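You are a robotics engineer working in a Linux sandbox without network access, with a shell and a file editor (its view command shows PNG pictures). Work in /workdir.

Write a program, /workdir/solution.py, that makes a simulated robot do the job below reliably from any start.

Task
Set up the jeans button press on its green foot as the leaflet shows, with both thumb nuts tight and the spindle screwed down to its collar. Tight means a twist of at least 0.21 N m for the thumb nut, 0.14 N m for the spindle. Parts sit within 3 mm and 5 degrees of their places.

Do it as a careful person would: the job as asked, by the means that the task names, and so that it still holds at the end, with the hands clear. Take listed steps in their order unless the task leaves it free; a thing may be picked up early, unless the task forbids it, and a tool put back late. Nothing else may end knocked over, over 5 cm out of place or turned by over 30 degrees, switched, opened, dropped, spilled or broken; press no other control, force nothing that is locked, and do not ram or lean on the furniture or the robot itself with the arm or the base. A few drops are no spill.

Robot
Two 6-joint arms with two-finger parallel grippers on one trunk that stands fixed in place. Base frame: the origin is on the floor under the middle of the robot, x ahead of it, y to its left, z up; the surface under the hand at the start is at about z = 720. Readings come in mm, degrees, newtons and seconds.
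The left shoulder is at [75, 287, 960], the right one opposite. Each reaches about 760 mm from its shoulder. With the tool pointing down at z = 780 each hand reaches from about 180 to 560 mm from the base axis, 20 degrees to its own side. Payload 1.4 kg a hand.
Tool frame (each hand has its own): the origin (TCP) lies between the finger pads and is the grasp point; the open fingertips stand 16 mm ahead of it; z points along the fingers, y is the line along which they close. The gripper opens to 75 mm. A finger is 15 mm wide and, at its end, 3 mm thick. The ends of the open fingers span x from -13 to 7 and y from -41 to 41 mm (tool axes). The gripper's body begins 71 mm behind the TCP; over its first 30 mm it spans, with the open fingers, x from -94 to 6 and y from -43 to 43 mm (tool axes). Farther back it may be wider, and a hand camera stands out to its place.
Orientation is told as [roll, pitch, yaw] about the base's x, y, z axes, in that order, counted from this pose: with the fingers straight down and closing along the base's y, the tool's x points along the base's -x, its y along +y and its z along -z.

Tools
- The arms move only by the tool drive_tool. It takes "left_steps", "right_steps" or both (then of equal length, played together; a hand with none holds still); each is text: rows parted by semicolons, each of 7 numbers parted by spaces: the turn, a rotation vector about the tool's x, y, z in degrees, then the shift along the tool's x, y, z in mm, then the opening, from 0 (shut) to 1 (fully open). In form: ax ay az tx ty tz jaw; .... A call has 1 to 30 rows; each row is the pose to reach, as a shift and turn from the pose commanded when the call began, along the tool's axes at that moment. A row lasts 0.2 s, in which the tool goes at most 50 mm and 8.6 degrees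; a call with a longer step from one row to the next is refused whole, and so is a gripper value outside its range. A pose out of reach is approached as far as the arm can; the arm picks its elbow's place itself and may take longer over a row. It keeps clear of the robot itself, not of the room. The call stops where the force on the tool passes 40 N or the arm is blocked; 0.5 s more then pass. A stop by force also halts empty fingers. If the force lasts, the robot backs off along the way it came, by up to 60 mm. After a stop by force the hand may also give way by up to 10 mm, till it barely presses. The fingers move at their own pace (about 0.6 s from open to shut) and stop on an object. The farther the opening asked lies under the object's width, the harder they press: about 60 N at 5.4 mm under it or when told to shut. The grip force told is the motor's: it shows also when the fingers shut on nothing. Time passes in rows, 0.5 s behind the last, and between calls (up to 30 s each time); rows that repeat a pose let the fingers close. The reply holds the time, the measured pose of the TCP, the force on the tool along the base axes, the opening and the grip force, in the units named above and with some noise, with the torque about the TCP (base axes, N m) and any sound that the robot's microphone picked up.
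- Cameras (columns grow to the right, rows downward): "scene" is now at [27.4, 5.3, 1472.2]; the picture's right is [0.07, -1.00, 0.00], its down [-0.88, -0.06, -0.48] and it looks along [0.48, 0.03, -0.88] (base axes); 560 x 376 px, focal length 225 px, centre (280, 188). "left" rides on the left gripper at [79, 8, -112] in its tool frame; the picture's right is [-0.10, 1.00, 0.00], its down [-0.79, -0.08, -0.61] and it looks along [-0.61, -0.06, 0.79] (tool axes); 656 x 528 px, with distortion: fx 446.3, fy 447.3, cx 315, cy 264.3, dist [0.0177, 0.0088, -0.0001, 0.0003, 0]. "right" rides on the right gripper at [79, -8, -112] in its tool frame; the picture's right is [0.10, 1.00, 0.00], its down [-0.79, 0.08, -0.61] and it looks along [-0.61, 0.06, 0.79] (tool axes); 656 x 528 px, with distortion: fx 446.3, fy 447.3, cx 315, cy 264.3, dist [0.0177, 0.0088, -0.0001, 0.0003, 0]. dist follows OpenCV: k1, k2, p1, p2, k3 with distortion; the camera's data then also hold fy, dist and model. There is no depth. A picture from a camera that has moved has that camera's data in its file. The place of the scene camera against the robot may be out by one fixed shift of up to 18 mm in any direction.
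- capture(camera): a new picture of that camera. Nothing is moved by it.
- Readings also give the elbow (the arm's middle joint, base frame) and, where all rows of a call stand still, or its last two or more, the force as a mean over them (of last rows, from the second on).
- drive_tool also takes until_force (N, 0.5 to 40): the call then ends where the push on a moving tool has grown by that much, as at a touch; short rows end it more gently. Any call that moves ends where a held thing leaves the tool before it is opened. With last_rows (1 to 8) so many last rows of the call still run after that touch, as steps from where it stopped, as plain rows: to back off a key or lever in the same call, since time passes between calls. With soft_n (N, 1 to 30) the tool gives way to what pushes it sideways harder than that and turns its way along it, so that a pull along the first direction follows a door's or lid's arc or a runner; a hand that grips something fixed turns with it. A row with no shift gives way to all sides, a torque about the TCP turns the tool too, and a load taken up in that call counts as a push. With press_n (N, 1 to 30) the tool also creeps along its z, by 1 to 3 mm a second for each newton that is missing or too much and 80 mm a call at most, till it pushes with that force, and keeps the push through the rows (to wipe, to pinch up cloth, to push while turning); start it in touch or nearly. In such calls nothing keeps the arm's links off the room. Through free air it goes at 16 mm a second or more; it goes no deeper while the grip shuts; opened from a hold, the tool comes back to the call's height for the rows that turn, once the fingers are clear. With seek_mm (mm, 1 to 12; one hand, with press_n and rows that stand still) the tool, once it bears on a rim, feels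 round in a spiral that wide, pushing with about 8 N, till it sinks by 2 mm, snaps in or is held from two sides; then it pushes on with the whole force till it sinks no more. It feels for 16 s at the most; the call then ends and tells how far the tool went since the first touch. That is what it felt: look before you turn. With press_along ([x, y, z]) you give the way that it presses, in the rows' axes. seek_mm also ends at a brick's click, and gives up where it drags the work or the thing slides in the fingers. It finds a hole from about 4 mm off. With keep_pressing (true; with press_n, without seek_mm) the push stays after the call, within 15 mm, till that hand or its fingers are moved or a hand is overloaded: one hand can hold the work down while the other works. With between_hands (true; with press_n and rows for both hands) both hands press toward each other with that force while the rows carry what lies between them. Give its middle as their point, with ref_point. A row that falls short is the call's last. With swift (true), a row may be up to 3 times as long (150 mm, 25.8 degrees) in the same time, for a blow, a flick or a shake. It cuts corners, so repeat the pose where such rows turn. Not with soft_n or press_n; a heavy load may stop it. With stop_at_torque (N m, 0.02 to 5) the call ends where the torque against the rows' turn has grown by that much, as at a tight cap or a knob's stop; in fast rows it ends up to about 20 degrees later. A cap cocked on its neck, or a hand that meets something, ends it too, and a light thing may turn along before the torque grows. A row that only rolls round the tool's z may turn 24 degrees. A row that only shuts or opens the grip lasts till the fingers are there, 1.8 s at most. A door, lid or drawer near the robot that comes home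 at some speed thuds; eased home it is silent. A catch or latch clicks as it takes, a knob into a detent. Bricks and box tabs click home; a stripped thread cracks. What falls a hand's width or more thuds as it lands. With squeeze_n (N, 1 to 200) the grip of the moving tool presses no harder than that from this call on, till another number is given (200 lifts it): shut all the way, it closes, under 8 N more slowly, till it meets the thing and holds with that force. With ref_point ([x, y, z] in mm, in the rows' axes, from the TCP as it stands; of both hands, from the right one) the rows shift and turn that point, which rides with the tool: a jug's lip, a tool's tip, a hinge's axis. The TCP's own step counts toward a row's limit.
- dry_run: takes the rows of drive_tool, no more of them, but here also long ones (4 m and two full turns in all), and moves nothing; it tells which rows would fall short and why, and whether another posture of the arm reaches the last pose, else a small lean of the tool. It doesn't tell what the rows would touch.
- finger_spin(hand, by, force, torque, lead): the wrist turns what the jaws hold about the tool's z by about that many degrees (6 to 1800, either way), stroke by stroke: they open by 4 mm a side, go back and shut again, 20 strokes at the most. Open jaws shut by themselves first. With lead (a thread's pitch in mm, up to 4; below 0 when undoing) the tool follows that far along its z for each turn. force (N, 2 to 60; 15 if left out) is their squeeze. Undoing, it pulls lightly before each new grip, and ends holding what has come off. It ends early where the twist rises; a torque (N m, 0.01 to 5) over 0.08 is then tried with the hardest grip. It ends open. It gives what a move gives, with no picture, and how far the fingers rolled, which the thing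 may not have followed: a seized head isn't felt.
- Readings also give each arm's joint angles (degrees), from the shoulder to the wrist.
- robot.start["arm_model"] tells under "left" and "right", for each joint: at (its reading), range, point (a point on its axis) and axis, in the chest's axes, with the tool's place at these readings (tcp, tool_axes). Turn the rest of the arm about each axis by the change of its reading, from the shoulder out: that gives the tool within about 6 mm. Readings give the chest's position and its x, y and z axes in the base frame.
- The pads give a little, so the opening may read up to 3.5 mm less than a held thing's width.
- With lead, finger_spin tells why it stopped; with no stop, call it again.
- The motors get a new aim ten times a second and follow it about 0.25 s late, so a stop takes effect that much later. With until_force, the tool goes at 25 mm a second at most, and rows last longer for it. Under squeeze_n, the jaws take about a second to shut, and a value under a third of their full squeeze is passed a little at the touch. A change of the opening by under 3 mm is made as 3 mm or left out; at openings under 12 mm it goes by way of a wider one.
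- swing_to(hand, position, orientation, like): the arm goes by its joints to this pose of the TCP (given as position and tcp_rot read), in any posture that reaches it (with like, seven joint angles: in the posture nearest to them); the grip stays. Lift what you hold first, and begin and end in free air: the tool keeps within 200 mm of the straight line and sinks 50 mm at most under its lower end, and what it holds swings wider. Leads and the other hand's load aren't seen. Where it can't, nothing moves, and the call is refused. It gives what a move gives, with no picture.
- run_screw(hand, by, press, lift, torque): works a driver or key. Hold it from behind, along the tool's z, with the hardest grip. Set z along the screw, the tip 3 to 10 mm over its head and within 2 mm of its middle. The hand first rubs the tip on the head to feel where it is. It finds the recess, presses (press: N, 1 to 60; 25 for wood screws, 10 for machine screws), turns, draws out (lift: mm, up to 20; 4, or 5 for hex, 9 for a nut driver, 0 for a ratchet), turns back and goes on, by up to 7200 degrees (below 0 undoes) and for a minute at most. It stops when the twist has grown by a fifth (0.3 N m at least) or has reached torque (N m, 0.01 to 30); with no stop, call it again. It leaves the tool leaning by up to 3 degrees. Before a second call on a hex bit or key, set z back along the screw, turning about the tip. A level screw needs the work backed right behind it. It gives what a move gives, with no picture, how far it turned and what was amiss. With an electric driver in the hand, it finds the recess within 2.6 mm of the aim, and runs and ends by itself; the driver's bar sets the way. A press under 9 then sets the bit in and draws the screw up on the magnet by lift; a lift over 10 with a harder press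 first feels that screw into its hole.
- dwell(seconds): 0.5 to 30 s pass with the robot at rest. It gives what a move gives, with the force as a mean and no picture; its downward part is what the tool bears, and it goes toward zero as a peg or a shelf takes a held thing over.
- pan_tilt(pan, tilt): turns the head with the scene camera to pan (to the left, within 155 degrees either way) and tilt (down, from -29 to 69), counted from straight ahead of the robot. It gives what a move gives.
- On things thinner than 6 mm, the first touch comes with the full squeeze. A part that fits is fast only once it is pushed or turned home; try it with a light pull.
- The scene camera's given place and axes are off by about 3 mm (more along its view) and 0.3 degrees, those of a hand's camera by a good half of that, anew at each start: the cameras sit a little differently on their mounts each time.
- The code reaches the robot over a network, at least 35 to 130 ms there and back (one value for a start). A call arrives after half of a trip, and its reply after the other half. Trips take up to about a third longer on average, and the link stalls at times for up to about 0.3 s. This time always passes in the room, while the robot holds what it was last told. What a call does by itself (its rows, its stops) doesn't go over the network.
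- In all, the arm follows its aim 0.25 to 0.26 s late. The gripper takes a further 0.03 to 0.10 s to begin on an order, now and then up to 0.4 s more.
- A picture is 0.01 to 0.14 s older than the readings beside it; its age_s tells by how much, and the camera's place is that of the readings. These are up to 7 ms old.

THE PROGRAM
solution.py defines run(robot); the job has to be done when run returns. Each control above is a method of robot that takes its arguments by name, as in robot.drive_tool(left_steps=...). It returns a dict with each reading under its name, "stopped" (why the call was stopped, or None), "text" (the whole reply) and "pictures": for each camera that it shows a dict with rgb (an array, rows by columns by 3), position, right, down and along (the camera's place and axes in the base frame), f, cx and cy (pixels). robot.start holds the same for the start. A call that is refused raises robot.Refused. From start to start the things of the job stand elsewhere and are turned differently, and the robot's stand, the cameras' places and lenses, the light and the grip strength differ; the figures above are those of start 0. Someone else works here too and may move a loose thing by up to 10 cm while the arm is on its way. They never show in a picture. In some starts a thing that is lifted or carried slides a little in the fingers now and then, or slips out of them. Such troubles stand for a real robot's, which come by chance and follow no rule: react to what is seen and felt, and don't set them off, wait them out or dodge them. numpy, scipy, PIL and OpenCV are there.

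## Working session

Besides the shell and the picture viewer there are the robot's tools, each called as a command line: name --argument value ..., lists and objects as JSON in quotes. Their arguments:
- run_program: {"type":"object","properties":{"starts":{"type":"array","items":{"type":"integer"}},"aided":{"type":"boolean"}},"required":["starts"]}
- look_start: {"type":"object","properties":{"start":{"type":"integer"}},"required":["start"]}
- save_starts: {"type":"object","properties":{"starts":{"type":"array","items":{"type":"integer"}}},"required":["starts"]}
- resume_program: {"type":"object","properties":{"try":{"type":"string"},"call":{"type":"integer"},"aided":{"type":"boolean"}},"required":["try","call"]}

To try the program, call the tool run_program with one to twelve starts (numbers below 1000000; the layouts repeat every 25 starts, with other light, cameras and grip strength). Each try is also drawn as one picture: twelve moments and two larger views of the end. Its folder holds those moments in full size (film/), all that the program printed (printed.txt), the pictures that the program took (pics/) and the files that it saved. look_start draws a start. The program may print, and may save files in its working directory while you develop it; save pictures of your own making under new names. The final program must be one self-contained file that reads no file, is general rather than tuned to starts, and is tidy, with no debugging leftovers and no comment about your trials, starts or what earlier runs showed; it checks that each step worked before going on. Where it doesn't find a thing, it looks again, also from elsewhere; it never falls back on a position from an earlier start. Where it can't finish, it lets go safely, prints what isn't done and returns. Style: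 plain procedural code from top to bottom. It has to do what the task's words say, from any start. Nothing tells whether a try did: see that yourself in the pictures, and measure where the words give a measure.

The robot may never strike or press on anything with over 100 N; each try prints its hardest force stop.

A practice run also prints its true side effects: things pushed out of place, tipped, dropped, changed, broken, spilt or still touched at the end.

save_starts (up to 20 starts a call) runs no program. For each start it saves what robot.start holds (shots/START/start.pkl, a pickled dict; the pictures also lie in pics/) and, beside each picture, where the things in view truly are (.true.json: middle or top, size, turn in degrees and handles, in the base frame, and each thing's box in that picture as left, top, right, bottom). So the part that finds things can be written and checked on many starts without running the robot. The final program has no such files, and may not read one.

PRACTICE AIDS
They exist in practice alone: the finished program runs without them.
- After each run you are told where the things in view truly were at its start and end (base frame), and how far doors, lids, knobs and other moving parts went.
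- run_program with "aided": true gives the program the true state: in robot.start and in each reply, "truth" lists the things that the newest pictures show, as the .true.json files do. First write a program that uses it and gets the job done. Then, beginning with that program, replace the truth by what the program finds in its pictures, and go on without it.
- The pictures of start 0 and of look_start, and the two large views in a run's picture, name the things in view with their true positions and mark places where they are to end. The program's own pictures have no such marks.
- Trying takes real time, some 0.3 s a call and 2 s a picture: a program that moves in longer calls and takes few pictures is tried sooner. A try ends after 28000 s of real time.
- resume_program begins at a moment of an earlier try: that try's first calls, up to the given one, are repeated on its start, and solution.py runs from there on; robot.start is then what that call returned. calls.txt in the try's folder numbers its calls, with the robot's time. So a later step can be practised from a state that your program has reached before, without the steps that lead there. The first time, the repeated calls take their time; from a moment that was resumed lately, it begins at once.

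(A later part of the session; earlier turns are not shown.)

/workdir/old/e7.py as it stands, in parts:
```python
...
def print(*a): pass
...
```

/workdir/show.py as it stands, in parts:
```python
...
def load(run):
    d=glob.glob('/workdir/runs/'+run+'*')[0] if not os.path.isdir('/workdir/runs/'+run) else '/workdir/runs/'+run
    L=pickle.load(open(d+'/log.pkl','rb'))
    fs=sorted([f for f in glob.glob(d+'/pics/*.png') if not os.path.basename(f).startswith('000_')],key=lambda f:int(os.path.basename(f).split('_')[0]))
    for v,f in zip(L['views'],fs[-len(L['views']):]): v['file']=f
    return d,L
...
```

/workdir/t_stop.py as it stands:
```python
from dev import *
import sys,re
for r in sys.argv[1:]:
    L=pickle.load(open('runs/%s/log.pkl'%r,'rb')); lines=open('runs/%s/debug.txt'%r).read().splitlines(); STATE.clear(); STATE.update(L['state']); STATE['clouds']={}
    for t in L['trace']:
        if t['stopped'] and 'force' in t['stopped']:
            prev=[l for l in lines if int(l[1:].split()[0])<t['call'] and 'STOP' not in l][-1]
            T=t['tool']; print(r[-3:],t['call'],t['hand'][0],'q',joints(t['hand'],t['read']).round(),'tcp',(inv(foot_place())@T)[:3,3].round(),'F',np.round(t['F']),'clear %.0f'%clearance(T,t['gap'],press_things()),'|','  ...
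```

```bash
cd /workdir; cat src/j_put.py src/l_run.py
```

```text
# ---------------------------------------------------------------- putting a part on the press

# Sliding a leaning part over its rim until it drops in. Each stage: the lean, the shift along the slide,
# the height over the rim, the push along the slide, the push down, and the wiggle about the vertical.
SLIDE = np.array([(10, -3.5, 4, 0, 0, 0), (10, -3.5, -0.5, 0, 3, 0), (10, 1.5, -3, 2.5, 3, 0), (7, 1.5, -4, 2.5, 3, 2),
                  (0, 0.5, -7, 1.2, 3, 0)])
DRIFT = 3.0   # how far the hand may stray sideways as it rises from a part
# The poses against its seat in which the die can jam in the mouth of its hole.
COCKED = [flat(yaw=yaw) @ pose(about(1, lean), [aside, 0, rise])
          for lean, aside, rise in ((27, 4.3, 7.5), (15, 3.5, 6)) for yaw in range(0, 360, 15)]


def on_press(name, seat):
    """A fitted part's prisms. But for the bridge, the parts sit loosely, so they only hide the foot."""
    model = moved(MODELS[name], seat[0, 3], seat[2, 3])
    if name == 'bridge':
        return model[:3]
    return [dict(p, kind='cover') for p in model if p['kind'] != 'hole']


def see_press(view, plan, place, sigma):
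    """Measures where the foot shows in this view, past the part at place."""
    name, foot = plan['name'], plan['foot']
    model = MODELS['foot'] + [p for fitted, seat in STATE['fitted'] for p in on_press(fitted, seat)]
    shadow = grown(silhouette(view, MODELS[name], place), 4)
    top = (inv(foot) @ place)[2, 3] + MODELS[name][0]['z'][1]
    if name in ('plate', 'sleeve') and top < STUD_TOP - 4:
        for side in (-1, 1):
            shadow &= ~grown(silhouette(view, [rod(side * POST_X, 4, top + 3, STUD_TOP, 'steel')], foot), 5)
    hidden, turning = view['hidden'] | shadow, [0.12, 0.12, 0.15]
    found = fit(view, model, foot, [sigma] * 3 + turning, reach=8, hidden=hidden)
    if found['share'] <= 0.55:
        start = search_edges(view, edge_field(dict(view, hidden=hidden)), model, foot, 44, level=False)[1]
        found = fit(view, model, foot, [4] * 3 + turning, start, hidden=hidden)
        say('  press wide', untwist(inv(foot) @ start))  #D
    say('  press', round(found['share'], 2), found['good'], untwist(inv(foot) @ found['place']))  #D
    if found['share'] > 0.55:
        plan['foot'] = found['place']


def holding_at(plan, yaw=None):
    """The tool's pose with which the held part is on its seat."""
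    seat, held = plan['foot'] @ plan['seat'], plan['held']
    turn_by = (plan['seat_yaw'] if yaw is None else yaw) - yaw_of(seat @ inv(held))
    if is_long(plan['name']):
        turn_by = 180 * round(turn_by / 180)
    return seat @ flat(yaw=turn_by) @ inv(held)


def rise_of(plan):
    """How high the held part is over its seat."""
    return (inv(plan['foot'] @ plan['seat']) @ tool(plan['hand']) @ plan['held'])[2, 3]


def measure(plan, sigma):
    view = look(plan['hand'])
    in_hand(view, plan, 1)
    see_press(view, plan, view['tool'] @ plan['held'], sigma)


def carry(plan, goal):
    """Takes the held part over everything to a pose of the tool."""
    travel(plan['hand'], goal, higher=PARTS[plan['name']]['below'] + plan['how']['tip'])


def bring(plan, rise):
    """Carries the part to a place over its seat from which the hand's camera sees the posts."""
    plan['foot'] = foot_place()
    over = flat(z=rise + 14) @ holding_at(plan)
    aside = over[:2, 1] * 34 * is_long(plan['name'])
    poses = [flat(*(side * aside)) @ over for side in (1, -1)]
    carry(plan, raised(plan['hand'], max(poses, key=lambda T: room(plan['hand'], T)), 0))
    measure(plan, 2)


def mouth_of(plan):
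    """The point of the held part that first meets the press, in the tool's frame."""
    return apply(plan['held'], [0, 0, -PARTS[plan['name']]['pin']])


def line_up(plan, rise, looks=2):
    """Holds the part at rise over its seat, in line with it."""
    hand = plan['hand']
    for _ in range(looks):
        come_down(hand, flat(z=rise) @ holding_at(plan), mouth_of(plan))
        measure(plan, 0.7)
        off = miss(hand, flat(z=rise) @ holding_at(plan), mouth_of(plan))
        say('   lined', pose_error(tool(hand), flat(z=rise) @ holding_at(plan), mouth_of(plan)))  #D
        if off < 1.3:
            return
    if off > 6:
        raise Trouble('it does not come in line with its place')


def steer(plan, path, force=(0, 0, 0)):
    stopped = follow(plan['hand'], path, force=force)
    if stopped or not holds(plan):
        raise Trouble(stopped or 'it has slipped out of the fingers')


def sink(plan, rise):
    """Goes down toward rise over the seat, in short steps, until it is blocked."""
    start = rise_of(plan)
    levels = np.linspace(start, rise, int(np.ceil(max(start - rise, 1) / 5.5)) + 1)
    for high, low in zip(levels, levels[1:]):
        steer(plan, [flat(z=z) @ holding_at(plan) for z in np.linspace(high, low, 4)[1:]])
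        if rise_of(plan) > low + 4:
            break
    rep(plan, '  sunk to %d' % rise)  #D


def leaning(plan, way, lean, along, rise, yaw=0.0):
    """The tool's pose with which the part leans toward way about its mouth, which lies along way from its seat."""
    T = holding_at(plan)
    mouth = apply(T, mouth_of(plan))
    R = turn(lean * np.cross([0, 0, 1], way)) @ about(2, yaw)
    return pose(R, mouth + along * way + [0, 0, rise]) @ flat(*-mouth) @ T


def resting(name):
    """How high the part comes to rest over its seat before it is turned."""
    return THREAD if 'pitch' in PARTS[name] else 0.0


def slide_ways(plan, rim):
    """The ways in which the part may lean to slide. Best are roomy ones along the view, where pictures tell least."""
    rated, long = [], is_long(plan['name'])
    across = yaw_of(plan['foot']) + 90 if long else yaw_of(holding_at(plan))
    for yaw in range(0, 360, 180 if long else 45):
        way = apply(flat(yaw=across + yaw), [1, 0, 0])
        T = leaning(plan, way, SLIDE[0, 0], 0, rim - 4)
        rating = ease(plan['hand'], T, 18, plan['how']['width'], press_things())
        rated.append((rating * (0.3 + np.cos(np.radians(yaw)) ** 2), way))
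    say('  ways', np.array([r for r, _ in rated]) * 10)  #D
    best = max(rating for rating, _ in rated)
    return [way for rating, way in sorted(rated, key=lambda r: -r[0]) if rating > 0.4 * best]


def slide_in(plan, rim, way):
    """Slides the leaning part over the rim, so that the pin's low edge dips into the hole and is led in."""
    forward, rest = 1 if PARTS[plan['name']]['pin'] else -1, resting(plan['name'])
    lean, along, rise = SLIDE[0, :3]
    come_down(plan['hand'], leaning(plan, way, lean, forward * along, rim + rise), mouth_of(plan), 1.2)
    for stage, (start, end) in enumerate(zip(SLIDE, SLIDE[1:])):
        if stage == 3 and rise_of(plan) > max(rim - 3, rest + 3):
            steer(plan, [leaning(plan, way, start[0], 0, rim + z) for z in (0, 4, 8)])
            return False
        path, forces = [], []
        for share in np.arange(1, 9) / 8:
            lean, along, rise, ahead, down, wiggle = start + (end - start) * share
            yaw = wiggle * np.sin(2 * np.pi * share)
            path.append(leaning(plan, way, lean, forward * along, max(rim + rise, rest - 1), yaw))
            forces.append(forward * ahead * way - [0, 0, down])
        steer(plan, path, forces)
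        rep(plan, '   slide')  #D
    return True


def pass_rim(plan, rim):
    """Gets the part's mouth past a rim: straight down if it will go, else by sliding it there."""
    line_up(plan, rim + 4)
    sink(plan, rim - 7)
    if rise_of(plan) < max(rim - 4.5, resting(plan['name']) + 2):
        return
    for way in (slide_ways(plan, rim) * 6)[:6]:
        line_up(plan, rim + 5, 1)
        if slide_in(plan, rim, way):
            return
    raise Trouble('it does not go into its place')


def work_down(plan):
    """Takes the part down to where it rests, and rocks it where it binds."""
    rise = resting(plan['name'])
    ways = [apply(flat(yaw=yaw), [1, 0, 0]) for yaw in range(0, 360, 45)]
    for rock in (0, 1.2, 1.2, 1.8, 1.8, 2.4, 2.4):
        sink(plan, rise - 1)
        level = rise_of(plan) - 2
        circle = [leaning(plan, way, rock, 0, level) for way in ways]
        steer(plan, circle + [leaning(plan, ways[0], 0, 0, level)], [0, 0, -4])
        measure(plan, 0.5)
        rep(plan, '  pushed')  #D
        if rise_of(plan) < 1.4 * rise + 2.2:
            return
    raise Trouble('it sticks short of its place')


def let_go(plan, spare_gap):
    """Takes the push off the part, opens the fingers and lifts them clear of it."""
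    hand = plan['hand']
    STATE['load'][hand] = 0.0
    follow(hand, [tool(hand)])
    set_fingers(hand, plan['how']['width'] + spare_gap)
    STATE['plan'] = None
    move(hand, raised(hand, tool(hand), tool(hand)[2, 3] + 25), step=10)


def set_down(plan):
    """Puts the held part on the table. It will be looked for there."""
    name, hand, down = plan['name'], plan['hand'], plan['down']
    carry(plan, flat(z=30) @ down)
    in_hand(look(hand), plan, 2)
    down = flat(z=TABLE - lowest(name, down @ plan['held'])) @ down
    come_down(hand, flat(z=7) @ down, tolerance=3, tries=2)
    follow(hand, line(tool(hand), flat(z=-3) @ down, 2), force=[0, 0, -2])
    STATE['lost'], STATE['last'] = True, [middle_of(name, tool(hand) @ plan['held'])]
    say('  set down, lowest', lowest(name, tool(hand) @ plan['held']), 'lean', lean_of(tool(hand) @ plan['held']))  #D
    let_go(plan, SPARE_GAP)


def seen_on_seat(view, plan, rises):
    """Looks for the part at about these heights over its seat. Returns its pose against the seat, or None."""
    name = plan['name']
    see_press(view, plan, flat(z=rises[0]) @ plan['foot'] @ plan['seat'], 1)
    seat, period = plan['foot'] @ plan['seat'], PARTS[name]['period']
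    sigma = [1.5, 1.5, 4, 2, 2, {0: 0.01, 60: 8, 180: 1.5}[period]]
    fits = [fit(view, upper(name), seat @ flat(z=rise, yaw=yaw), sigma, hidden=post_mask(view, seat))
            for rise in rises for yaw in (range(0, 60, 12) if period == 60 else [0])]
    found = max(fits, key=lambda f: f['share'] * (f['good'] > 15))
    say('  seen', name, round(found['share'], 2), found['good'], untwist(inv(seat) @ found['place']), 'TRUE', [t for t in truth(name) if np.hypot(*(t[0][:2] - seat[:2, 3])) < 30])  #D
    return inv(seat) @ found['place'] if found['share'] > 0.42 and found['good'] > 15 else None


def leeway(name):
    """How far a seated part may seem off its seat, in mm and degrees. A sleeve on its post can only be down."""
    return (7, 10) if name == 'sleeve' else (3.5, 5)


def in_line(name, seen):
    return apart(seen, flat()) < leeway(name)[0] and lean_of(seen) < leeway(name)[1]


def is_down(name, seen):
    return seen[2, 3] < 1.4 * resting(name) + leeway(name)[0]


def seen_in_line(plan, rise):
    """The part's pose against its seat, where it has to stand in line with it."""
    for _ in range(2):
        seen = seen_on_seat(look(plan['hand']), plan, [rise])
        if seen is not None and in_line(plan['name'], seen):
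            return seen
    raise Trouble('it is not to be seen in its place')


def die_is_in(seat):
    """Looks from two sides, as a cocked die may seem seated from one. A cocked one is noted as astray."""
    plan, poses, shares = dict(name='die', foot=foot_place()), [seat] + [seat @ T for T in COCKED], 0
    for swing in (0, -70):
        view = look_at(apply(foot_place() @ seat, [0, 0, 15]), clear_height(), swing)
        if view is None:
            raise Trouble('no hand can look at it')
        see_press(view, plan, foot_place() @ seat, 1)
        hidden = post_mask(view, plan['foot'] @ seat)
        fits = [fit(view, upper('die'), plan['foot'] @ T, [0.7] * 3 + [2] * 3, reach=5, hidden=hidden) for T in poses]
        shares += np.array([found['share'] for found in fits]) / 2
    best = shares.argmax()
    say('  die in?', round(shares[0], 2), round(shares[1:].max(), 2), best, 'TRUE', truth('cup die'))  #D
    if best and shares[best] > 0.5:
        STATE['astray'] = foot_place() @ poses[best]
    return not best and shares[best] > 0.6


def put_on(plan):
    """Lowers the held part into its hole or over its posts, and lets go."""
    name, rims = plan['name'], PARTS[plan['name']]['rims']
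    bring(plan, rims[0] + 4)
    for rim in rims:
        pass_rim(plan, rim)
    work_down(plan)
    let_go(plan, plan['how']['release'] + DRIFT)
    STATE['lost'], STATE['last'] = True, [middle_of(name, plan['foot'] @ plan['seat'])]
    if not (die_is_in(plan['seat']) if name == 'die' else is_down(name, seen_in_line(plan, resting(name)))):
        raise Trouble('it stands short of its place')


# ---------------------------------------------------------------- the job

STEPS = [('die', flat(z=FOOT_TOP)), ('sleeve', flat(-POST_X, 0, FOOT_TOP)), ('sleeve', flat(POST_X, 0, FOOT_TOP)),
         ('plate', flat(z=FOOT_TOP + 36)), ('bridge', flat(z=POST_TOP)), ('nut', flat(-POST_X, 0, POST_TOP + 18)),
         ('nut', flat(POST_X, 0, POST_TOP + 18)), ('spindle', flat(z=POST_TOP + 26))]
PATIENCE = 1200.0   # seconds for one part


def start_state(robot):
    STATE.clear()
    STATE.update({'robot': robot, 'reply': robot.start, 'errors': np.zeros(28), 'foot views': [], 'head shift': flat(),
                  'head': None, 'adrift': set(SIDE), 'clouds': {}, 'fitted': [], 'loose': [], 'taken': set(),
                  'distance': {'tall': np.full(MAP_SIZE, 500.0)}, 'plan': None, 'dropped': None})
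    STATE['command'] = {hand: read_pose(hand) for hand in SIDE}
    STATE['mount'] = {hand: inv(read_pose(hand)) @ camera_pose(robot.start['pictures'][hand]) for hand in SIDE}
    STATE['gap'] = {hand: FULL_GAP for hand in SIDE}
    STATE['load'] = {hand: 0.0 for hand in SIDE}
    STATE['bias'] = {hand: np.zeros(6) for hand in SIDE}
    STATE['strain'] = {hand: np.zeros(6) for hand in SIDE}


def carrying():
    plan = STATE['plan']
    return bool(plan and holds(plan) and STATE['load'][plan['hand']])


def free_hand():
    """Puts what the hand carries on the table. Fingers that carry nothing open and rise."""
    plan = STATE['plan']
    if carrying():
        name, T = plan['name'], tool(plan['hand'])
        now = lean_of(T @ plan['held'])
        for lean in [0] * int(now < 45 and name != 'spindle') + [PARTS[name]['leans'][1]] * (not is_long(name)) + [now]:
            plan['down'] = plan_down(plan, T, lean, [])
            if plan['down'] is not None:
                return set_down(plan)
        raise Trouble('there is no room to put it down')
    if plan:
        STATE.update(lost=True, dropped=plan['name'], last=[np.r_[tool(plan['hand'])[:2, 3], TABLE]])
        let_go(plan, 8)


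def rise_on_press(name, seat):
    """How high the part stands over its seat, or None if it isn't there. One that sits badly is noted as astray."""
    if name == 'die':
        return 0.0 if STATE['astray'] is None and die_is_in(seat) else None
    plan = dict(name=name, seat=seat, foot=foot_place())
    view = look_at(apply(foot_place() @ seat, [0, 0, 15]), max(clear_height(), TABLE + seat[2, 3] + 100))
    rises = np.r_[np.arange(0, PARTS[name]['rims'][-1] - 4, 8), PARTS[name]['rims']]
    seen = seen_on_seat(view, plan, rises) if view else None
    if seen is None:
        return None
    if in_line(name, seen) and is_down(name, seen):
        return seen[2, 3]
    STATE['astray'] = foot_place() @ seat @ seen
    return None


def fit_part(name, seat):
    """Tries until the part is on its seat. After a trouble it looks anew where the part is.

    Once one of two like parts has been dropped, either of them may lie any way up."""
    STATE.update(astray=None, lost=STATE['dropped'] == name, last=[], nearer=0.0, tried=dict(take=[], turn=[]))
    near_press, failures, began = False, 0, STATE['reply']['time_s']
    for attempt in range(12):
        if STATE['reply']['time_s'] > began + PATIENCE:
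            break
        try:
            if STATE['plan'] and not (carrying() and 'seat' in STATE['plan'] and failures % 2):
                free_hand()
            STATE['lost'] |= attempt > 1
            rise = rise_on_press(name, seat) if near_press and not STATE['plan'] else None
            if rise is None:
                plan = STATE['plan'] or take(name, seat)
                near_press, failures = True, failures + 1
                (start_nut if name == 'nut' else put_on)(plan)
            if 'pitch' in PARTS[name]:
                screw_down(name, seat, THREAD - 1 if rise is None else rise)
            say('FITTED', name, attempt)  #D
            return
        except (Trouble, STATE['robot'].Refused) as trouble:
            print('The %s: %s.' % (name, trouble))
            say('TROUBLE', name, trouble, truth(name))  #D
    raise Trouble('the %s does not get to its place' % name)


def withdraw():
    """Frees the hands and takes them away from the work."""
    for step in [free_hand] * 2 + [partial(park, hand) for hand in SIDE] * 2:
        try:
            step()
        except (Trouble, STATE['robot'].Refused) as trouble:
            print('While withdrawing: %s.' % trouble)


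def run(robot):
    start_state(robot)
    try:
        find_foot()
        for name, seat in STEPS:
            fit_part(name, seat)
            STATE['fitted'].append((name, seat))
        print('The press is set up.')
    except (Trouble, robot.Refused) as trouble:
        print('Stopped, as %s. Not done: %s.' % (trouble, ', '.join(name for name, _ in STEPS[len(STATE['fitted']):])))
    withdraw()
    head_view(0, 58)  #D
```

```bash
cd /workdir; cat src/i_take.py src/h_find.py; python3 t_stop.py 059_start106 059_start119 059_start121 059_start101
```

```text
# ---------------------------------------------------------------- taking a part

def post_mask(view, place):
    """The mask of the view, widened by a post that stands between the camera and place."""
    hidden, eye = view['hidden'].copy(), view['camera']
    for post in (foot_place() @ flat(side * POST_X) for side in (-1, 1)):
        between = apart(post, place) > 20 and apart(post, eye) < apart(place, eye)
        if between and apply(inv(eye) @ post, [0, 0, 110])[2] > 25:
            hidden |= grown(silhouette(view, POST, post), 5)
    return hidden


def hiding(view, place, things):
    """The mask of the view, widened by the things that stand between the camera and place."""
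    hidden, eye = view['hidden'].copy(), view['camera']
    for model, where in things:
        aside = apart(where, place) > 40 and distance_to(place[None, :3, 3], [(model, where)])[0] > 0
        if aside and apart(where, eye) < apart(place, eye) and apply(inv(eye), where[:3, 3])[2] > 90:
            hidden |= grown(silhouette(view, model, where), 3)
    return hidden


def find_near(view, model, expected, span, yaws, sigma, things):
    """The better of two fits: one from the expected place, one from where the colours look most like the model."""
    likeness, start = search(view, model, expected, span, yaws, 4 if span > 40 and len(yaws) > 1 else 2)
    fits = [fit(view, model, T, sigma, reach=12, hidden=hiding(view, T, things)) for T in (start, expected)]
    found = max(fits, key=merit)
    say('  near', round(likeness, 2), [(round(float(f["share"]), 2), f["good"]) for f in fits], found['place'][:3, 3], untwist(inv(expected) @ found['place']))  #D
    if likeness + found['share'] < 1 or found['share'] < 0.4 or found['good'] < 25:
        raise Trouble('it is not where it was seen')
    return found['place']


def locate(hand, name, expected, span):
    """Measures and notes a part, or the holder that it is in, near the expected place. Returns the places of both."""
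    if name == 'die' and apart(expected, foot_place()) < 8:   # in its hole, where it was seen from two sides
        STATE['astray'] = None
        return expected, expected
    view, period, noted = look(hand), PARTS[name]['period'], STATE['astray'] is None
    seen_as, inside = holder(name)
    forget(seen_as, expected)
    STATE['astray'], STATE['last'] = None, [middle_of(name, expected @ inside)]
    things, tipping = press_things() + loose_things(), 6 if lean_of(expected) > 3 else 0.3
    yaws = (-8, -4, 0, 4, 8) if period or seen_as != name else (0,)
    place = find_near(view, model_of(seen_as), expected, span, yaws, [8, 8, 2.5, tipping, tipping, 5], things)
    if noted:
        STATE['loose'].append((1.0, seen_as, place))
    else:
        STATE['astray'] = place
    if seen_as == name:
        return place, place
    yaws = {0: (0,), 60: range(-30, 30, 10), 180: (-4, 0, 4)}[period]
    part = find_near(view, upper(name), place @ inside, 16, yaws, [2, 2, 1, 0.3, 0.3, 5], things)
    return place, part if name == 'plate' else place @ inside @ flat(yaw=yaw_of(inv(place @ inside) @ part))


def holds(plan):
    hand = plan['hand']
    return STATE['reply'][hand + '_gripper_force'] > 2 and abs(gap_of(hand) - plan['how']['width'] + 1) < 5.5


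def in_hand(view, plan, sigma):
    """Measures how the part lies in the tool's frame, also after it has slid. Returns the share of edges that fit."""
    if not holds(plan):
        raise Trouble('it is not in the fingers')
    name, held = plan['name'], plan['held']
    place = view['tool'] @ held
    hidden = post_mask(view, place)
    best = fit(view, MODELS[name], place, [sigma] * 3 + [0.7 * sigma] * 3, reach=8, hidden=hidden)
    if best['share'] < 0.6:
        least = best['share'] + 0.1
        for drop, pivot in ((3, 0), (7, 0), (11, 0), (15, 0), (0, 6), (0, -6), (7, 6), (7, -6), (0, 14), (0, -14)):
            start = flat(z=-drop) @ view['tool'] @ twist([0, 0, 0, 0, pivot, 0]) @ held
            found = fit(view, MODELS[name], start, [3] * 5 + [0.7 * sigma], reach=12, hidden=hidden)
            if found['share'] > least and found['good'] > 25 and merit(found) > merit(best):
                best = found
    plan['held'] = inv(view['tool']) @ best['place']
    say('  in hand', name, round(best['share'], 2), best['good'], untwist(inv(held) @ plan['held']), 'y', plan['held'][1, 3].round(1))  #D
    return best['share']


def pick_up(plan, place):
    """Looks at the part from near by, grips it and lifts it. Notes its pose in the tool's frame."""
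    name, hand, how = plan['name'], plan['hand'], plan['how']
    stand = place @ inv(holder(name)[1])
    swing = (0, 25, -25)[len(STATE['tried']['take']) % 3]
    T = best_viewpoint(hand, stand[:3, 3] + [0, 0, 15], plan['yaw'] + swing, 5, max(clear_height(), stand[2, 3] + 100))
    if T is None:
        raise Trouble('no hand can look at it')
    park(other(hand))
    travel(hand, T, FULL_GAP)
    stand, place = locate(hand, name, stand, 60)
    things = press_things() + loose_things(but=place)
    rating, yaw = best_yaw(hand, how, place, plan['tilt'], PARTS[name]['below'] + 25, SPARE_GAP, things)
    plan['yaw'] = yaw if rating else plan['yaw']
    goal = grip_pose(how, place, plan['yaw'], plan['tilt'])
    if room(hand, goal) < -6:
        raise Trouble('it is out of reach')
    travel(hand, raised(hand, goal, goal[2, 3] + 42), higher=-25)
    stand, place = locate(hand, name, stand, 24)
    plan['yaw'] = min(grip_yaws(how, place), key=lambda yaw: abs(wrap(yaw - plan['yaw'])))
    goal = grip_pose(how, place, plan['yaw'], plan['tilt'])
    move(hand, flat(z=22) @ goal, how['width'] + SPARE_GAP)
    come_down(hand, goal, PAD_MIDDLE, 1.2, 8)
    if apart(tool(hand), goal) > 6 or tool(hand)[2, 3] > goal[2, 3] + 4.5:
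        raise Trouble('the fingers did not get round it')
    plan['held'], STATE['plan'], STATE['astray'] = inv(tool(hand)) @ place, plan, None
    set_fingers(hand, 0, PARTS[name]['squeeze'])
    plan['held'] = inv(tool(hand)) @ place
    if 'pinch' in how:
        how['width'] = max(gap_of(hand) + 1, 12)
    say('  gripped', gap_of(hand), STATE['reply'][hand + '_gripper_force'], untwist(inv(goal) @ tool(hand)))  #D
    if not holds(plan):
        raise Trouble('the fingers shut beside it')
    STATE['load'][hand] = PARTS[name]['mass']
    STATE['taken'].add(name)
    forget(name, place)
    move(hand, flat(z=PARTS[name]['below'] + 22) @ tool(hand), step=8)
    if in_hand(look(hand), plan, 2) < 0.35 and 'pinch' not in how:
        raise Trouble('it sits askew in the fingers')


def reach_for(plan, place):
    """Leads the open fingers round a part that the other hand holds out at about place, and shuts them."""
    hand, model = plan['hand'], MODELS[plan['name']]
    travel(hand, place @ inv(plan['held']) @ flat(z=-70), plan['how']['width'] + SPARE_GAP + 10, higher=100)
    for back in (30, 0):
        view = look(hand)
        starts = [place, search_edges(view, edge_field(view), model, place, 30, level=False)[1]]
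        found = max((fit(view, model, place, [5] * 3 + [3] * 3, start) for start in starts), key=merit)
        say('  offered', round(found['share'], 2), found['good'], untwist(inv(place) @ found['place']))  #D
        place = found['place'] if found['share'] > 0.4 else place
        move(hand, place @ inv(plan['held']) @ flat(z=-back), step=6)
    say('  reached', untwist(inv(tool(hand)) @ place @ inv(plan['held'])))  #D
    plan['held'] = inv(tool(hand)) @ place
    set_fingers(hand, 0, PARTS[plan['name']]['squeeze'])
    if not holds(plan):
        raise Trouble('the other hand has not got hold of it')


def step_back(hand):
    set_fingers(hand, FULL_GAP)
    follow(hand, line(tool(hand), tool(hand) @ flat(z=-70), 10))
    park(hand)


def hand_over(plan):
    """Passes the held part to the other hand. Returns that hand's plan."""
    onward, mass = plan['onward'], PARTS[plan['name']]['mass']
    giver, taker, lifted = plan['hand'], onward['hand'], tool(plan['hand'])
    try:
        travel(giver, onward['meeting'] @ inv(plan['held']), higher=100)
        in_hand(look(giver), plan, 2)
        reach_for(onward, tool(giver) @ plan['held'])
    except Trouble:
        if not parked(taker):
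            step_back(taker)
        travel(giver, lifted, higher=100)
        raise
    for hand, lift in ((taker, 9.81 * mass), (giver, -9.81 * mass)):
        follow(hand, [tool(hand)], force=[0, 0, lift])
    STATE['plan'], STATE['load'][giver], STATE['load'][taker] = onward, 0.0, mass
    step_back(giver)
    in_hand(look(taker), onward, 3)
    return onward


def choose(name, seat, places):
    """The best plan for any of the places, and that place. Only where there is none may the hand pass things nearer."""
    for fitting, nearer in product((True, False), (0.0, 4.0)):
        STATE['nearer'] = nearer
        planner = partial(plan_take, ways=ways_to_seat(name, seat)) if fitting else plan_pinch
        plans = [(planner(name, place), place) for place in places]
        if any(plan for plan, _ in plans):
            return max((pair for pair in plans if pair[0]), key=lambda pair: pair[0]['ease'])
    STATE['astray'] = None
    raise Trouble('no hand can take it to its place')


def take(name, seat):
    """Picks the part up so that it can go on its seat. One that lies badly is first set down elsewhere."""
    for _ in range(5):
        places = whereabouts(name, seat) if STATE['astray'] is None else [STATE['astray']]
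        plan, place = choose(name, seat, places)
        say('plan', {k: v for k, v in plan.items() if k not in ('how', 'down', 'onward')}, list(plan['how'].values())[1:7], 'PINCH' * ('pinch' in plan['how']), *([plan['down'][:3, 3], plan['down'][:3, 2] * 10] if 'down' in plan else []))  #D
        try:
            pick_up(plan, place)
        finally:
            STATE['tried']['take'].append(plan)
        if 'onward' in plan:
            plan = hand_over(plan)
        if 'down' not in plan:
            plan['seat'] = seat
            return plan
        set_down(plan)
    raise Trouble('it does not come to lie ready')


# ---------------------------------------------------------------- what stands where

KIT = {'bridge': 1, 'sleeve': 2, 'nut': 2, 'block': 1, 'rest': 1}
HEAD_POSES = ((0, 58), (22, 52), (-22, 52), (0, 66))


def fitted_names():
    return [name for name, _ in STATE['fitted']]


def press_things():
    """The foot and the parts that are on it, as (model, place)."""
    foot = foot_place()
    return [(MODELS['foot'], foot)] + [(MODELS[name], foot @ seat) for name, seat in STATE['fitted']]


def loose_things(but=None):
    """The things on the table as (model, place), but for the part at one place."""
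    stays = ['block', 'rest'] if 'plate' in STATE['taken'] else ['block']
    return [(model_of(name), place) for _, name, place in STATE['loose']
            if but is None or apart(place, but) > 15 or name in stays]


def head_view(pan, tilt):
    for hand in SIDE:
        park(hand)
    if STATE['head'] != (pan, tilt):
        STATE['reply'], STATE['head'] = STATE['robot'].pan_tilt(pan=pan, tilt=tilt), (pan, tilt)
    view = prepare(STATE['robot'].capture(camera='scene')['pictures']['scene'])
    view['camera'] = STATE['head shift'] @ view['camera']
    keep('scene', view)  #D
    return view


def best_kit(seen):
    """The likeliest sightings of the things that are not yet on the press."""
    kit = []
    for likeness, name, place in sorted(seen, key=lambda s: -s[0]):
        x, y = (inv(foot_place()) @ place)[:2, 3]
        count = (fitted_names() + [known for _, known, _ in kit]).count(name)
        if (abs(x) > 100 or abs(y) > 50) and count < KIT.get(name, 0):
            kit.append((likeness, name, place))
    return kit


def note(view, shrink):
    """Notes the loose things in a view. Those out of its sight, as behind the press, stay as they were noted."""
    press = np.max([silhouette(view, model, place) for model, place in press_things()], axis=0)
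    unseen = grown(press, 2 * shrink) | view['hidden']

    def in_sight(place):
        point = apply(inv(view['camera']) @ place, [(0, 0, 10)])
        column, row = project(view, point)[0].round().astype(int)
        inside = point[0, 2] > 0 and 8 < row < press.shape[0] - 8 and 8 < column < press.shape[1] - 8
        return inside and not unseen[row, column]

    seen = [s for s in sightings(view, shrink) if in_sight(s[2])]
    kept = [s for s in STATE['loose'] if not in_sight(s[2]) and all(apart(s[2], new[2]) > 24 for new in seen)]
    STATE['loose'] = best_kit(seen + [(0.9 * likeness, name, place) for likeness, name, place in kept])
    say('survey', *['%s %.2f %s' % (n[:6], l, T[:2, 3].round()) for l, n, T in STATE['loose']])  #D


def forget(name, place):
    STATE['loose'] = [s for s in STATE['loose'] if s[1] != name or apart(s[2], place) > 24]


def look_at(point, z, swing=0):
    """A view of a point from the hand that is nearer to it, or None."""
    for off_posts, hand in product((22, 0), sorted(SIDE, key=lambda hand: np.linalg.norm(point - arm_base(hand)))):
        T = best_viewpoint(hand, point, heading(hand, point) + swing * SIDE[hand], 10, z, off_posts)
        if T is not None:
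            park(other(hand))
            travel(hand, T, FULL_GAP)
            return look(hand)
    return None


def views():
    """Views of the table with how far to shrink them: from the head, then from the hands, first behind the press."""
    for pan, tilt in HEAD_POSES:
        yield head_view(pan, tilt), 1
    x, y = foot_place()[:2, 3]
    for point in [(x + 110, y + 60), (x + 110, y - 60)] + [(x, y) for y in (300, 0, -300) for x in (300, 540)]:
        view = look_at(np.array([*point, TABLE]), TABLE + 260)
        if view:
            yield view, 4


def hide_lookalikes(view, name):
    """Masks what has the part's colour on other things."""
    others = [(model_of(thing, name), place) for _, thing, place in STATE['loose'] if thing != name]
    for model, place in press_things() + others:
        same = [p for p in model if p['colour'] == PARTS[name]['colour'] and p['kind'] == 'solid']
        if same and (inv(view['camera']) @ place)[2, 3] > 60:
            view['hidden'] = view['hidden'] | grown(silhouette(view, same, place), 8)


def agreement(view, name, place):
    """How well the part's colours and edges at about this place agree with a view: 2 is perfect."""
    found = fit(view, MODELS[name], place, [1.5] * 3 + [2] * 3, reach=6)
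    return search(view, MODELS[name], found['place'], 2)[0] + found['share'] * found['good'] / (found['good'] + 25)


def poses_near(view, name, point, levels, span):
    """The likeliest poses of the part near a point, at rest on one of the levels: (agreement, pose), the best first."""
    field, period, found = edge_field(view), PARTS[name]['period'], []
    for lean, level in product(PARTS[name]['leans'], levels):
        yaws = range(0, 360 if lean % 180 else max(period, 1), 6 if period == 180 else 12)
        starts = [resting_on(name, about(2, yaw) @ about(0, lean), np.r_[point[:2], level]) for yaw in yaws]
        seen = sorted((search_edges(view, field, MODELS[name], start, span) for start in starts), key=lambda s: -s[0])
        for _, start in seen[:3 if period else 6]:
            place = fit(view, MODELS[name], start, [8, 8, 3, 6, 6, 8])['place']
            found.append((agreement(view, name, place), place))
    return sorted(found, key=lambda f: -f[0])[:12]


def any_pose(name, seat, point):
    """Looks from two sides for the part near a point, however it lies. Returns its pose, or None."""
    levels = [TABLE, TABLE + 12, TABLE + 24]
    if apart(flat(*point), foot_place()) < 110 and seat[2, 3] > 30:
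        levels.append(TABLE + seat[2, 3])
    seen, places = [], []
    for swing, span in ((0, 90), (-70, 40)):
        view = look_at(np.r_[point[:2], max(point[2], TABLE + 10)], max(clear_height(), point[2] + 110), swing)
        if view is None:
            return None
        hide_lookalikes(view, name)
        found = poses_near(view, name, point, levels, span)
        say('  any', name, point, [(round(a, 2), round(lean_of(T)), round(lowest(name, T) - TABLE)) for a, T in found[:4]])  #D
        if not seen and found[0][0] < 1.05:
            return None
        seen, places, point = seen + [view], places + [place for _, place in found], middle_of(name, found[0][1])
    rating, place = max(((sum(agreement(view, name, T) for view in seen), T) for T in places), key=lambda f: f[0])
    say('  best', round(rating, 2), middle_of(name, place), 'lean', lean_of(place), 'low', lowest(name, place), 'TRUE', truth(name))  #D
    if lean_of(place) < 7:
        place = resting_on(name, about(2, yaw_of(place)), np.r_[middle_of(name, place)[:2], lowest(name, place)])
    if lowest(name, place) < TABLE + 3:
        place[2, 3] += TABLE - lowest(name, place)
    return place if rating > 2.25 else None


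def clues(view, name):
    """Points at which a lost part may be: where it was last, in its holder, at patches of its colour, round about."""
    last, colour = STATE['last'], PARTS[name]['colour'].replace('brass', 'warm')
    home, inside = HOLDERS.get(name, (None, None))
    homes = [(place @ inside)[:3, 3] for _, thing, place in STATE['loose'] if thing == home]
    most = 9000 if PARTS[name]['period'] else 2600
    patches = [middle for seen, middle, area in blobs(view) if seen == colour and 100 < area < most]
    patches.sort(key=lambda point: sum(np.linalg.norm(point - near) for near in last))
    around = [near + apply(flat(yaw=yaw), [75, 0, 0]) for near in last for yaw in range(0, 360, 60)]
    return last + homes + patches[:5] + around


def whereabouts(name, seat):
    """Looks round until the part shows, and closely if it is lost. Returns the places of such parts."""
    looked, (wanted, inside) = [], holder(name)
    for view, shrink in views():
        note(view, shrink)
        places = [place @ inside for _, noted, place in STATE['loose'] if noted == wanted]
        if places and not STATE['lost']:
            return places
        for point in clues(view, name) if STATE['lost'] else []:
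            if all(np.hypot(*(point - old)[:2]) > 30 for old in looked):
                looked.append(point)
                STATE['astray'] = any_pose(name, seat, point)
                if STATE['astray'] is not None:
                    STATE['taken'].add(name)
                    forget(name, flat(*middle_of(name, STATE['astray'])))
                    return [STATE['astray']]
    STATE['lost'] = True
    if not places:
        raise Trouble('it is nowhere to be seen')
    return places


def see_foot(hand, first):
    """Measures the foot with the hand's camera and adds that to the calibration."""
    view = look(hand)
    _, place = search(view, MODELS['foot'], foot_place(), 120 if first else 40, (-6, 0, 6) if first else (0,), 4)
    found = fit(view, MODELS['foot'], place, [30, 30, 30, 8, 8, 8], reach=20)
    say('  foot', hand, round(found['share'], 2), found['good'], untwist(inv(foot_place()) @ found['place']))  #D
    if found['share'] < 0.5 or found['good'] < 80:
        return False
    STATE['foot views'].append((hand, view['joints'] - STATE['errors'][OFFSETS[hand]],
                                inv(view['camera']) @ found['place'], found['info']))
    solve_errors()
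    return True


def calibrate(hand):
    """Looks at the foot from several sides, which tells where the hand and its camera truly are."""
    good = 0
    for swing, tilt, higher in ((0, 15, 30), (-35, 35, 0), (-75, 10, 0), (-20, 0, 20), (35, 35, 0), (75, 10, 0),
                                (0, 25, 60), (-50, 20, 60), (50, 20, 60), (0, 35, 20)):
        middle = apply(foot_place(), [0, 0, 25])
        T = best_viewpoint(hand, middle, heading(hand, middle) + swing, tilt, clear_height() + higher)
        if T is not None and good < 6:
            try:
                travel(hand, T, FULL_GAP)
            except Trouble:
                continue
            good += see_foot(hand, good == 0)
    park(hand)
    if good < 3:
        raise Trouble('the %s camera does not make out the foot' % hand)


def find_foot():
    for pan, tilt in HEAD_POSES:
        view = head_view(pan, tilt)
        seen = sightings(view)
        feet = [place for _, name, place in seen if name == 'foot']
        if feet:
            break
    else:
        raise Trouble('the foot is nowhere to be seen')
    STATE['foot'] = feet[0]
    kit = [(MODELS['foot'], STATE['foot'])] + [(model_of(name), place) for _, name, place in best_kit(seen)]
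    map_surroundings(view, kit)
    for hand in SIDE:
        calibrate(hand)
    STATE['head shift'] = flat(*(foot_place()[:2, 3] - STATE['foot'][:2, 3]))
    view['camera'] = STATE['head shift'] @ view['camera']
    map_surroundings(view, [(model, STATE['head shift'] @ place) for model, place in kit])
    note(view, 1)
    say('errors', STATE['errors'], 'foot', foot_place()[:3, 3])  #D
106 102 l q [-31.  45.  86.  20.  10.  31.] tcp [-1. 15. 75.] F [1. 1. 1.] clear 0 | down 1 [0.5
106 103 l q [-31.  46.  83.  25.   8.  31.] tcp [-1. 17. 77.] F [1. 0. 1.] clear 0 | TROUBLE die the
119 149 l q [-30.  33. 112.   3.  16.  26.] tcp [-0.  5. 78.] F [-0. -1. -0.] clear -0 | pushed rise 1.05
119 150 l q [-30.  33. 110.   6.  15.  26.] tcp [-1.  6. 78.] F [-1. -0.  0.] clear 0 | TROUBLE die the
119 152 l q [-30.  33. 110.   7.  14.  26.] tcp [-1.  7. 79.] F [-2.  0. -0.] clear 0 | TROUBLE die the
119 153 l q [-30.  33. 109.   8.  14.  26.] tcp [-1.  8. 79.] F [-0. -0.  0.] clear 1 | TROUBLE die the
121 145 l q [-35.  26. 126.  -5.  19.  26.] tcp [-0.  6. 74.] F [-1. -5.  8.] clear -1 | pushed rise 1.18
121 146 l q [-34.  26. 124.  -3.  18.  26.] tcp [-0.  7. 74.] F [ 0.  2. -1.] clear -1 | TROUBLE die the
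121 148 l q [-33.  26. 122.   1.  16.  26.] tcp [-0.  9. 75.] F [-0. -0. -0.] clear -2 | TROUBLE die the
121 149 l q [-33.  26. 121.   4.  14.  26.] tcp [-1. 11. 76.] F [-2. -1.  2.] clear -1 | TROUBLE die the
121 151 l q [-33.  27. 120.   5.  13.  26.] tcp [-1. 12. 76.] F [-2.  1.  0.] clear -2 | TROUBLE die the
121 152 l q [-32.  26. 118.  11.   9.  26.] tcp [-3. 17. 81.] F [-3.  3.  0.] clear -0 | TROUBLE die the
101 81 l q [-30.  35. 101.  18.  14.  28.] tcp [ 1.  2. 80.] F [-2. -0.  1.] clear -1 | down 1 [
101 82 l q [-30.  36.  99.  20.  14.  28.] tcp [ 0.  4. 81.] F [ 0. -0. -0.] clear -1 | TROUBLE die the
101 84 l q [-30.  37.  97.  24.  13.  28.] tcp [ 1.  5. 81.] F [-3.  2.  1.] clear -1 | TROUBLE die the
101 85 l q [-30.  38.  95.  26.  12.  28.] tcp [ 1.  6. 82.] F [-1.  1.  2.] clear -1 | TROUBLE die the
101 87 l q [-29.  39.  92.  30.  11.  28.] tcp [ 1.  7. 83.] F [0. 1. 1.] clear -1 | TROUBLE die the
101 88 l q [-29.  40.  90.  33.  10.  28.] tcp [ 2.  8. 84.] F [ 2. -2. -0.] clear -1 | TROUBLE die the
101 90 l q [-29.  41.  87.  36.  10.  28.] tcp [ 2. 10. 85.] F [-1.  0.  1.] clear -0 | TROUBLE die the
101 91 l q [-29.  43.  83.  41.   9.  28.] tcp [ 1. 13. 87.] F [-2. -1.  4.] clear -0 | TROUBLE die the
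101 93 l q [-29.  45.  79.  46.   9.  28.] tcp [ 3. 14. 90.] F [ 2. -2.  1.] clear 1 | TROUBLE die the
```

```bash
cd /workdir; cat src/z_debug.py; cat t_rel.py; python3 - <<'E'
from dev import *
for r in ['059_start119','059_start121','059_start101','059_start106']:
    L=pickle.load(open('runs/%s/log.pkl'%r,'rb'))
    tr=L['trace']
    for i,t in enumerate(tr):
        if t['stopped'] and 'force' in t['stopped']:
            print(r,[ (u['call'],round(u['gap'],1), round(u['tool'][2,3]-720)) for u in tr[i-3:i+2]]); break
E
grep -n "STOP" runs/059_start119/debug.txt | head -3; sed -n 145,153p runs/059_start119/calls.txt | cut -c1-260
```

```text
import pickle, time, zlib
np.set_printoptions(precision=1, suppress=True, linewidth=220)
def drawn(view, scale=1, last=9):
    im=np.clip(view['rgb'][:,:,::-1],0,255).astype(np.uint8); im=cv2.resize(im,None,fx=scale,fy=scale,interpolation=cv2.INTER_CUBIC)
    cs,_=cv2.findContours(cv2.resize(view['hidden'],None,fx=scale,fy=scale),cv2.RETR_LIST,cv2.CHAIN_APPROX_NONE); cv2.drawContours(im,cs,-1,(255,128,0),1)
    for T,M,good in view.get('drawn',[])[-last:]:
        uv=(project(view,apply(T,M['points']))+.5)*scale-.5
        for p,g in zip(uv,good): cv2.circle(im,tuple(int(round(x)) for x in p),1,(0,255,255) if g else (255,0,255),-1)
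    return im[::-1,::-1].copy()
import copy, traceback
KEPT=[]; DEBUG=open('debug.txt','a',buffering=1) if __name__!='dev' else None
def say(*a):
    print('[%d %.0f]'%(CALLS[0],STATE['reply']['time_s']),*[round(float(x),2) if isinstance(x,(float,np.floating)) else ({k:round(float(v),2) if isinstance(v,(float,np.floating)) else v for k,v in x.items()} if isinstance(x,dict) else x) for x in a],file=DEBUG)
SNAPS={}; CALLS=[0]; TRACE=[]; TRUTH=[None]; RAW=[None]
def trace(hand,options):
    r=STATE['reply']; TRACE.append(dict(call=CALLS[0],hand=hand,cmd=STATE['command'][hand].copy(),read=read_pose(hand),tool=tool(hand),options=options,F=r[hand+'_wrist_force'],T=r[hand+'_torque'],gap=gap_of(hand),grip=r[hand+'_gripper_force'],stopped=r['stopped'],t=r['time_s'],text=extra(r)))
    if 'sound' in r['text'] or 'heard' in r['text']: say('   SOUND',extra(r))
def rep(plan, tag):
    h = plan['hand']; r = STATE['reply']
    say(tag, 'rise', rise_of(plan), 'xy', (tool(h) @ plan['held'])[:2, 3] - (plan['foot'] @ plan['seat'])[:2, 3], 'lag', lag(h), 'T', r[h + '_torque'][2], 'F', r[h + '_wrist_force'][2], 'gap', gap_of(h), r[h + '_gripper_force'])
def extra(r):
    return ' | '.join(l for l in r['text'].splitlines() if not l.startswith(('time_s','left_','right_','chest','head pan')))
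def restore(robot):
    import zlib,base64
    STATE.clear(); STATE.update(pickle.loads(zlib.decompress(base64.b64decode(SAVED[1])))); CALLS[0]=SAVED[0]
    STATE.update(robot=robot,reply=robot.start,clouds={}); STATE.setdefault('strain',{h:np.zeros(6) for h in SIDE}); STATE['distance']={k:m.astype(float) for k,m in STATE['distance'].items()}
def truth(name):
    return [(t['centre'],t['yaw'],t.get('tilt')) for t in TRUTH[0] or [] if name in t['name']]
def keep(hand,view):
    KEPT.append(dict(call=CALLS[0],hand=hand,raw={k:x for k,x in RAW[0].items() if k!='rgb'},truth=TRUTH[0],gap=gap_of(hand) if hand in SIDE else 0,camera=view['camera'],tool=view.get('tool'),joints=view.get('joints'),drawn=view.setdefault('drawn',[]),hidden=zlib.compress(np.packbits(view['hidden']).tobytes())))
class Spy:
    def __init__(s,r): s.r=r; s.start=r.start; s.Refused=r.Refused
    def __getattr__(s,n):
        def f(**k):
            SNAPS[CALLS[0]]=pickle.dumps({a:v for a,v in STATE.items() if a not in('robot','reply','clouds','distance')})
            out=getattr(s.r,n)(**k); CALLS[0]+=1
            if n=='capture': RAW[0]=out['pictures'][k['camera']]; TRUTH[0]=out.get('truth')
            return out
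        return f
def snapshot():
    return copy.deepcopy({k:v for k,v in STATE.items() if k not in('robot','reply','clouds')})
def debug_run(f):
    def g(robot):
        try: f(Spy(robot))
        except Exception: print(traceback.format_exc()[-160:]); say(traceback.format_exc()[-1200:])
        pickle.dump(dict(snaps=SNAPS,trace=TRACE,state=snapshot(),views=KEPT),open('log.pkl','wb'))
    return g
run=debug_run(run)


def lag(hand):
    return joints(hand, STATE['command'][hand]) - joints(hand, read_pose(hand))
from dev import *
import glob,re
for d in sorted(glob.glob('runs/049_start*')+glob.glob('runs/050_start*')+glob.glob('runs/054_start*')):
    L=pickle.load(open(d+'/log.pkl','rb')); text=open(d+'/debug.txt').read()
    c=int(re.search(r'\[(\d+) \d+\] FITTED',text).group(1))
    tr=[t for t in L['trace'] if t['call']<c][-4:]; T0=tr[0]['tool']; y=T0[:3,1]
    print(d[-3:],[(round(t['gap']),round(float((t['tool'][:3,3]-T0[:3,3])@y),1),round(float(t['tool'][2,3]-T0[2,3]))) for t in tr[1:]],end=' | ')
059_start119 [(146, 26.5, 42), (147, 36.5, 42), (148, 36.5, 67), (149, 65.5, 78), (150, 65.5, 79)]
059_start121 [(142, 27.0, 38), (143, 36.0, 38), (144, 36.0, 65), (145, 65.5, 73), (146, 65.5, 73)]
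059_start101 [(78, 26.9, 48), (79, 35.7, 48), (80, 35.7, 72), (81, 65.5, 80), (82, 65.5, 81)]
059_start106 [(99, 26.6, 47), (100, 36.4, 48), (101, 36.4, 72), (102, 65.4, 75), (103, 65.4, 77)]
85:[149 226]   STOP stopped in row 4 (left hand): the force on the tool passed its limit at 44 N (the readings are from after the stop); the commanded pose is now the measured one left joints allow a turn about the tool's z of: [150.0, -90.0] | stops so far: 1, the hardest at 44 N | stopped in row 4 (left hand): the force on the tool passed its lim
87:[150 227]   STOP stopped in row 3 (left hand): the force on the tool passed its limit at 44 N (the readings are from after the stop); the commanded pose is now the measured one left joints allow a turn about the tool's z of: [150.0, -90.0] | stops so far: 2, the hardest at 44 N | stopped in row 3 (left hand): the force on the tool passed its lim
88:[152 229]   STOP stopped in row 3 (left hand): the force on the tool passed its limit at 43 N (the readings are from after the stop); the commanded pose is now the measured one left joints allow a turn about the tool's z of: [150.0, -90.0] | stops so far: 3, the hardest at 44 N | stopped in row 3 (left hand): the force on the tool passed its lim
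145 221.1 s capture
146 222.1 s drive_tool
147 223.5 s drive_tool
148 224.7 s drive_tool
149 226.0 s drive_tool
150 227.2 s drive_tool
151 228.0 s swing_to
152 229.2 s drive_tool
153 230.4 s drive_tool
```

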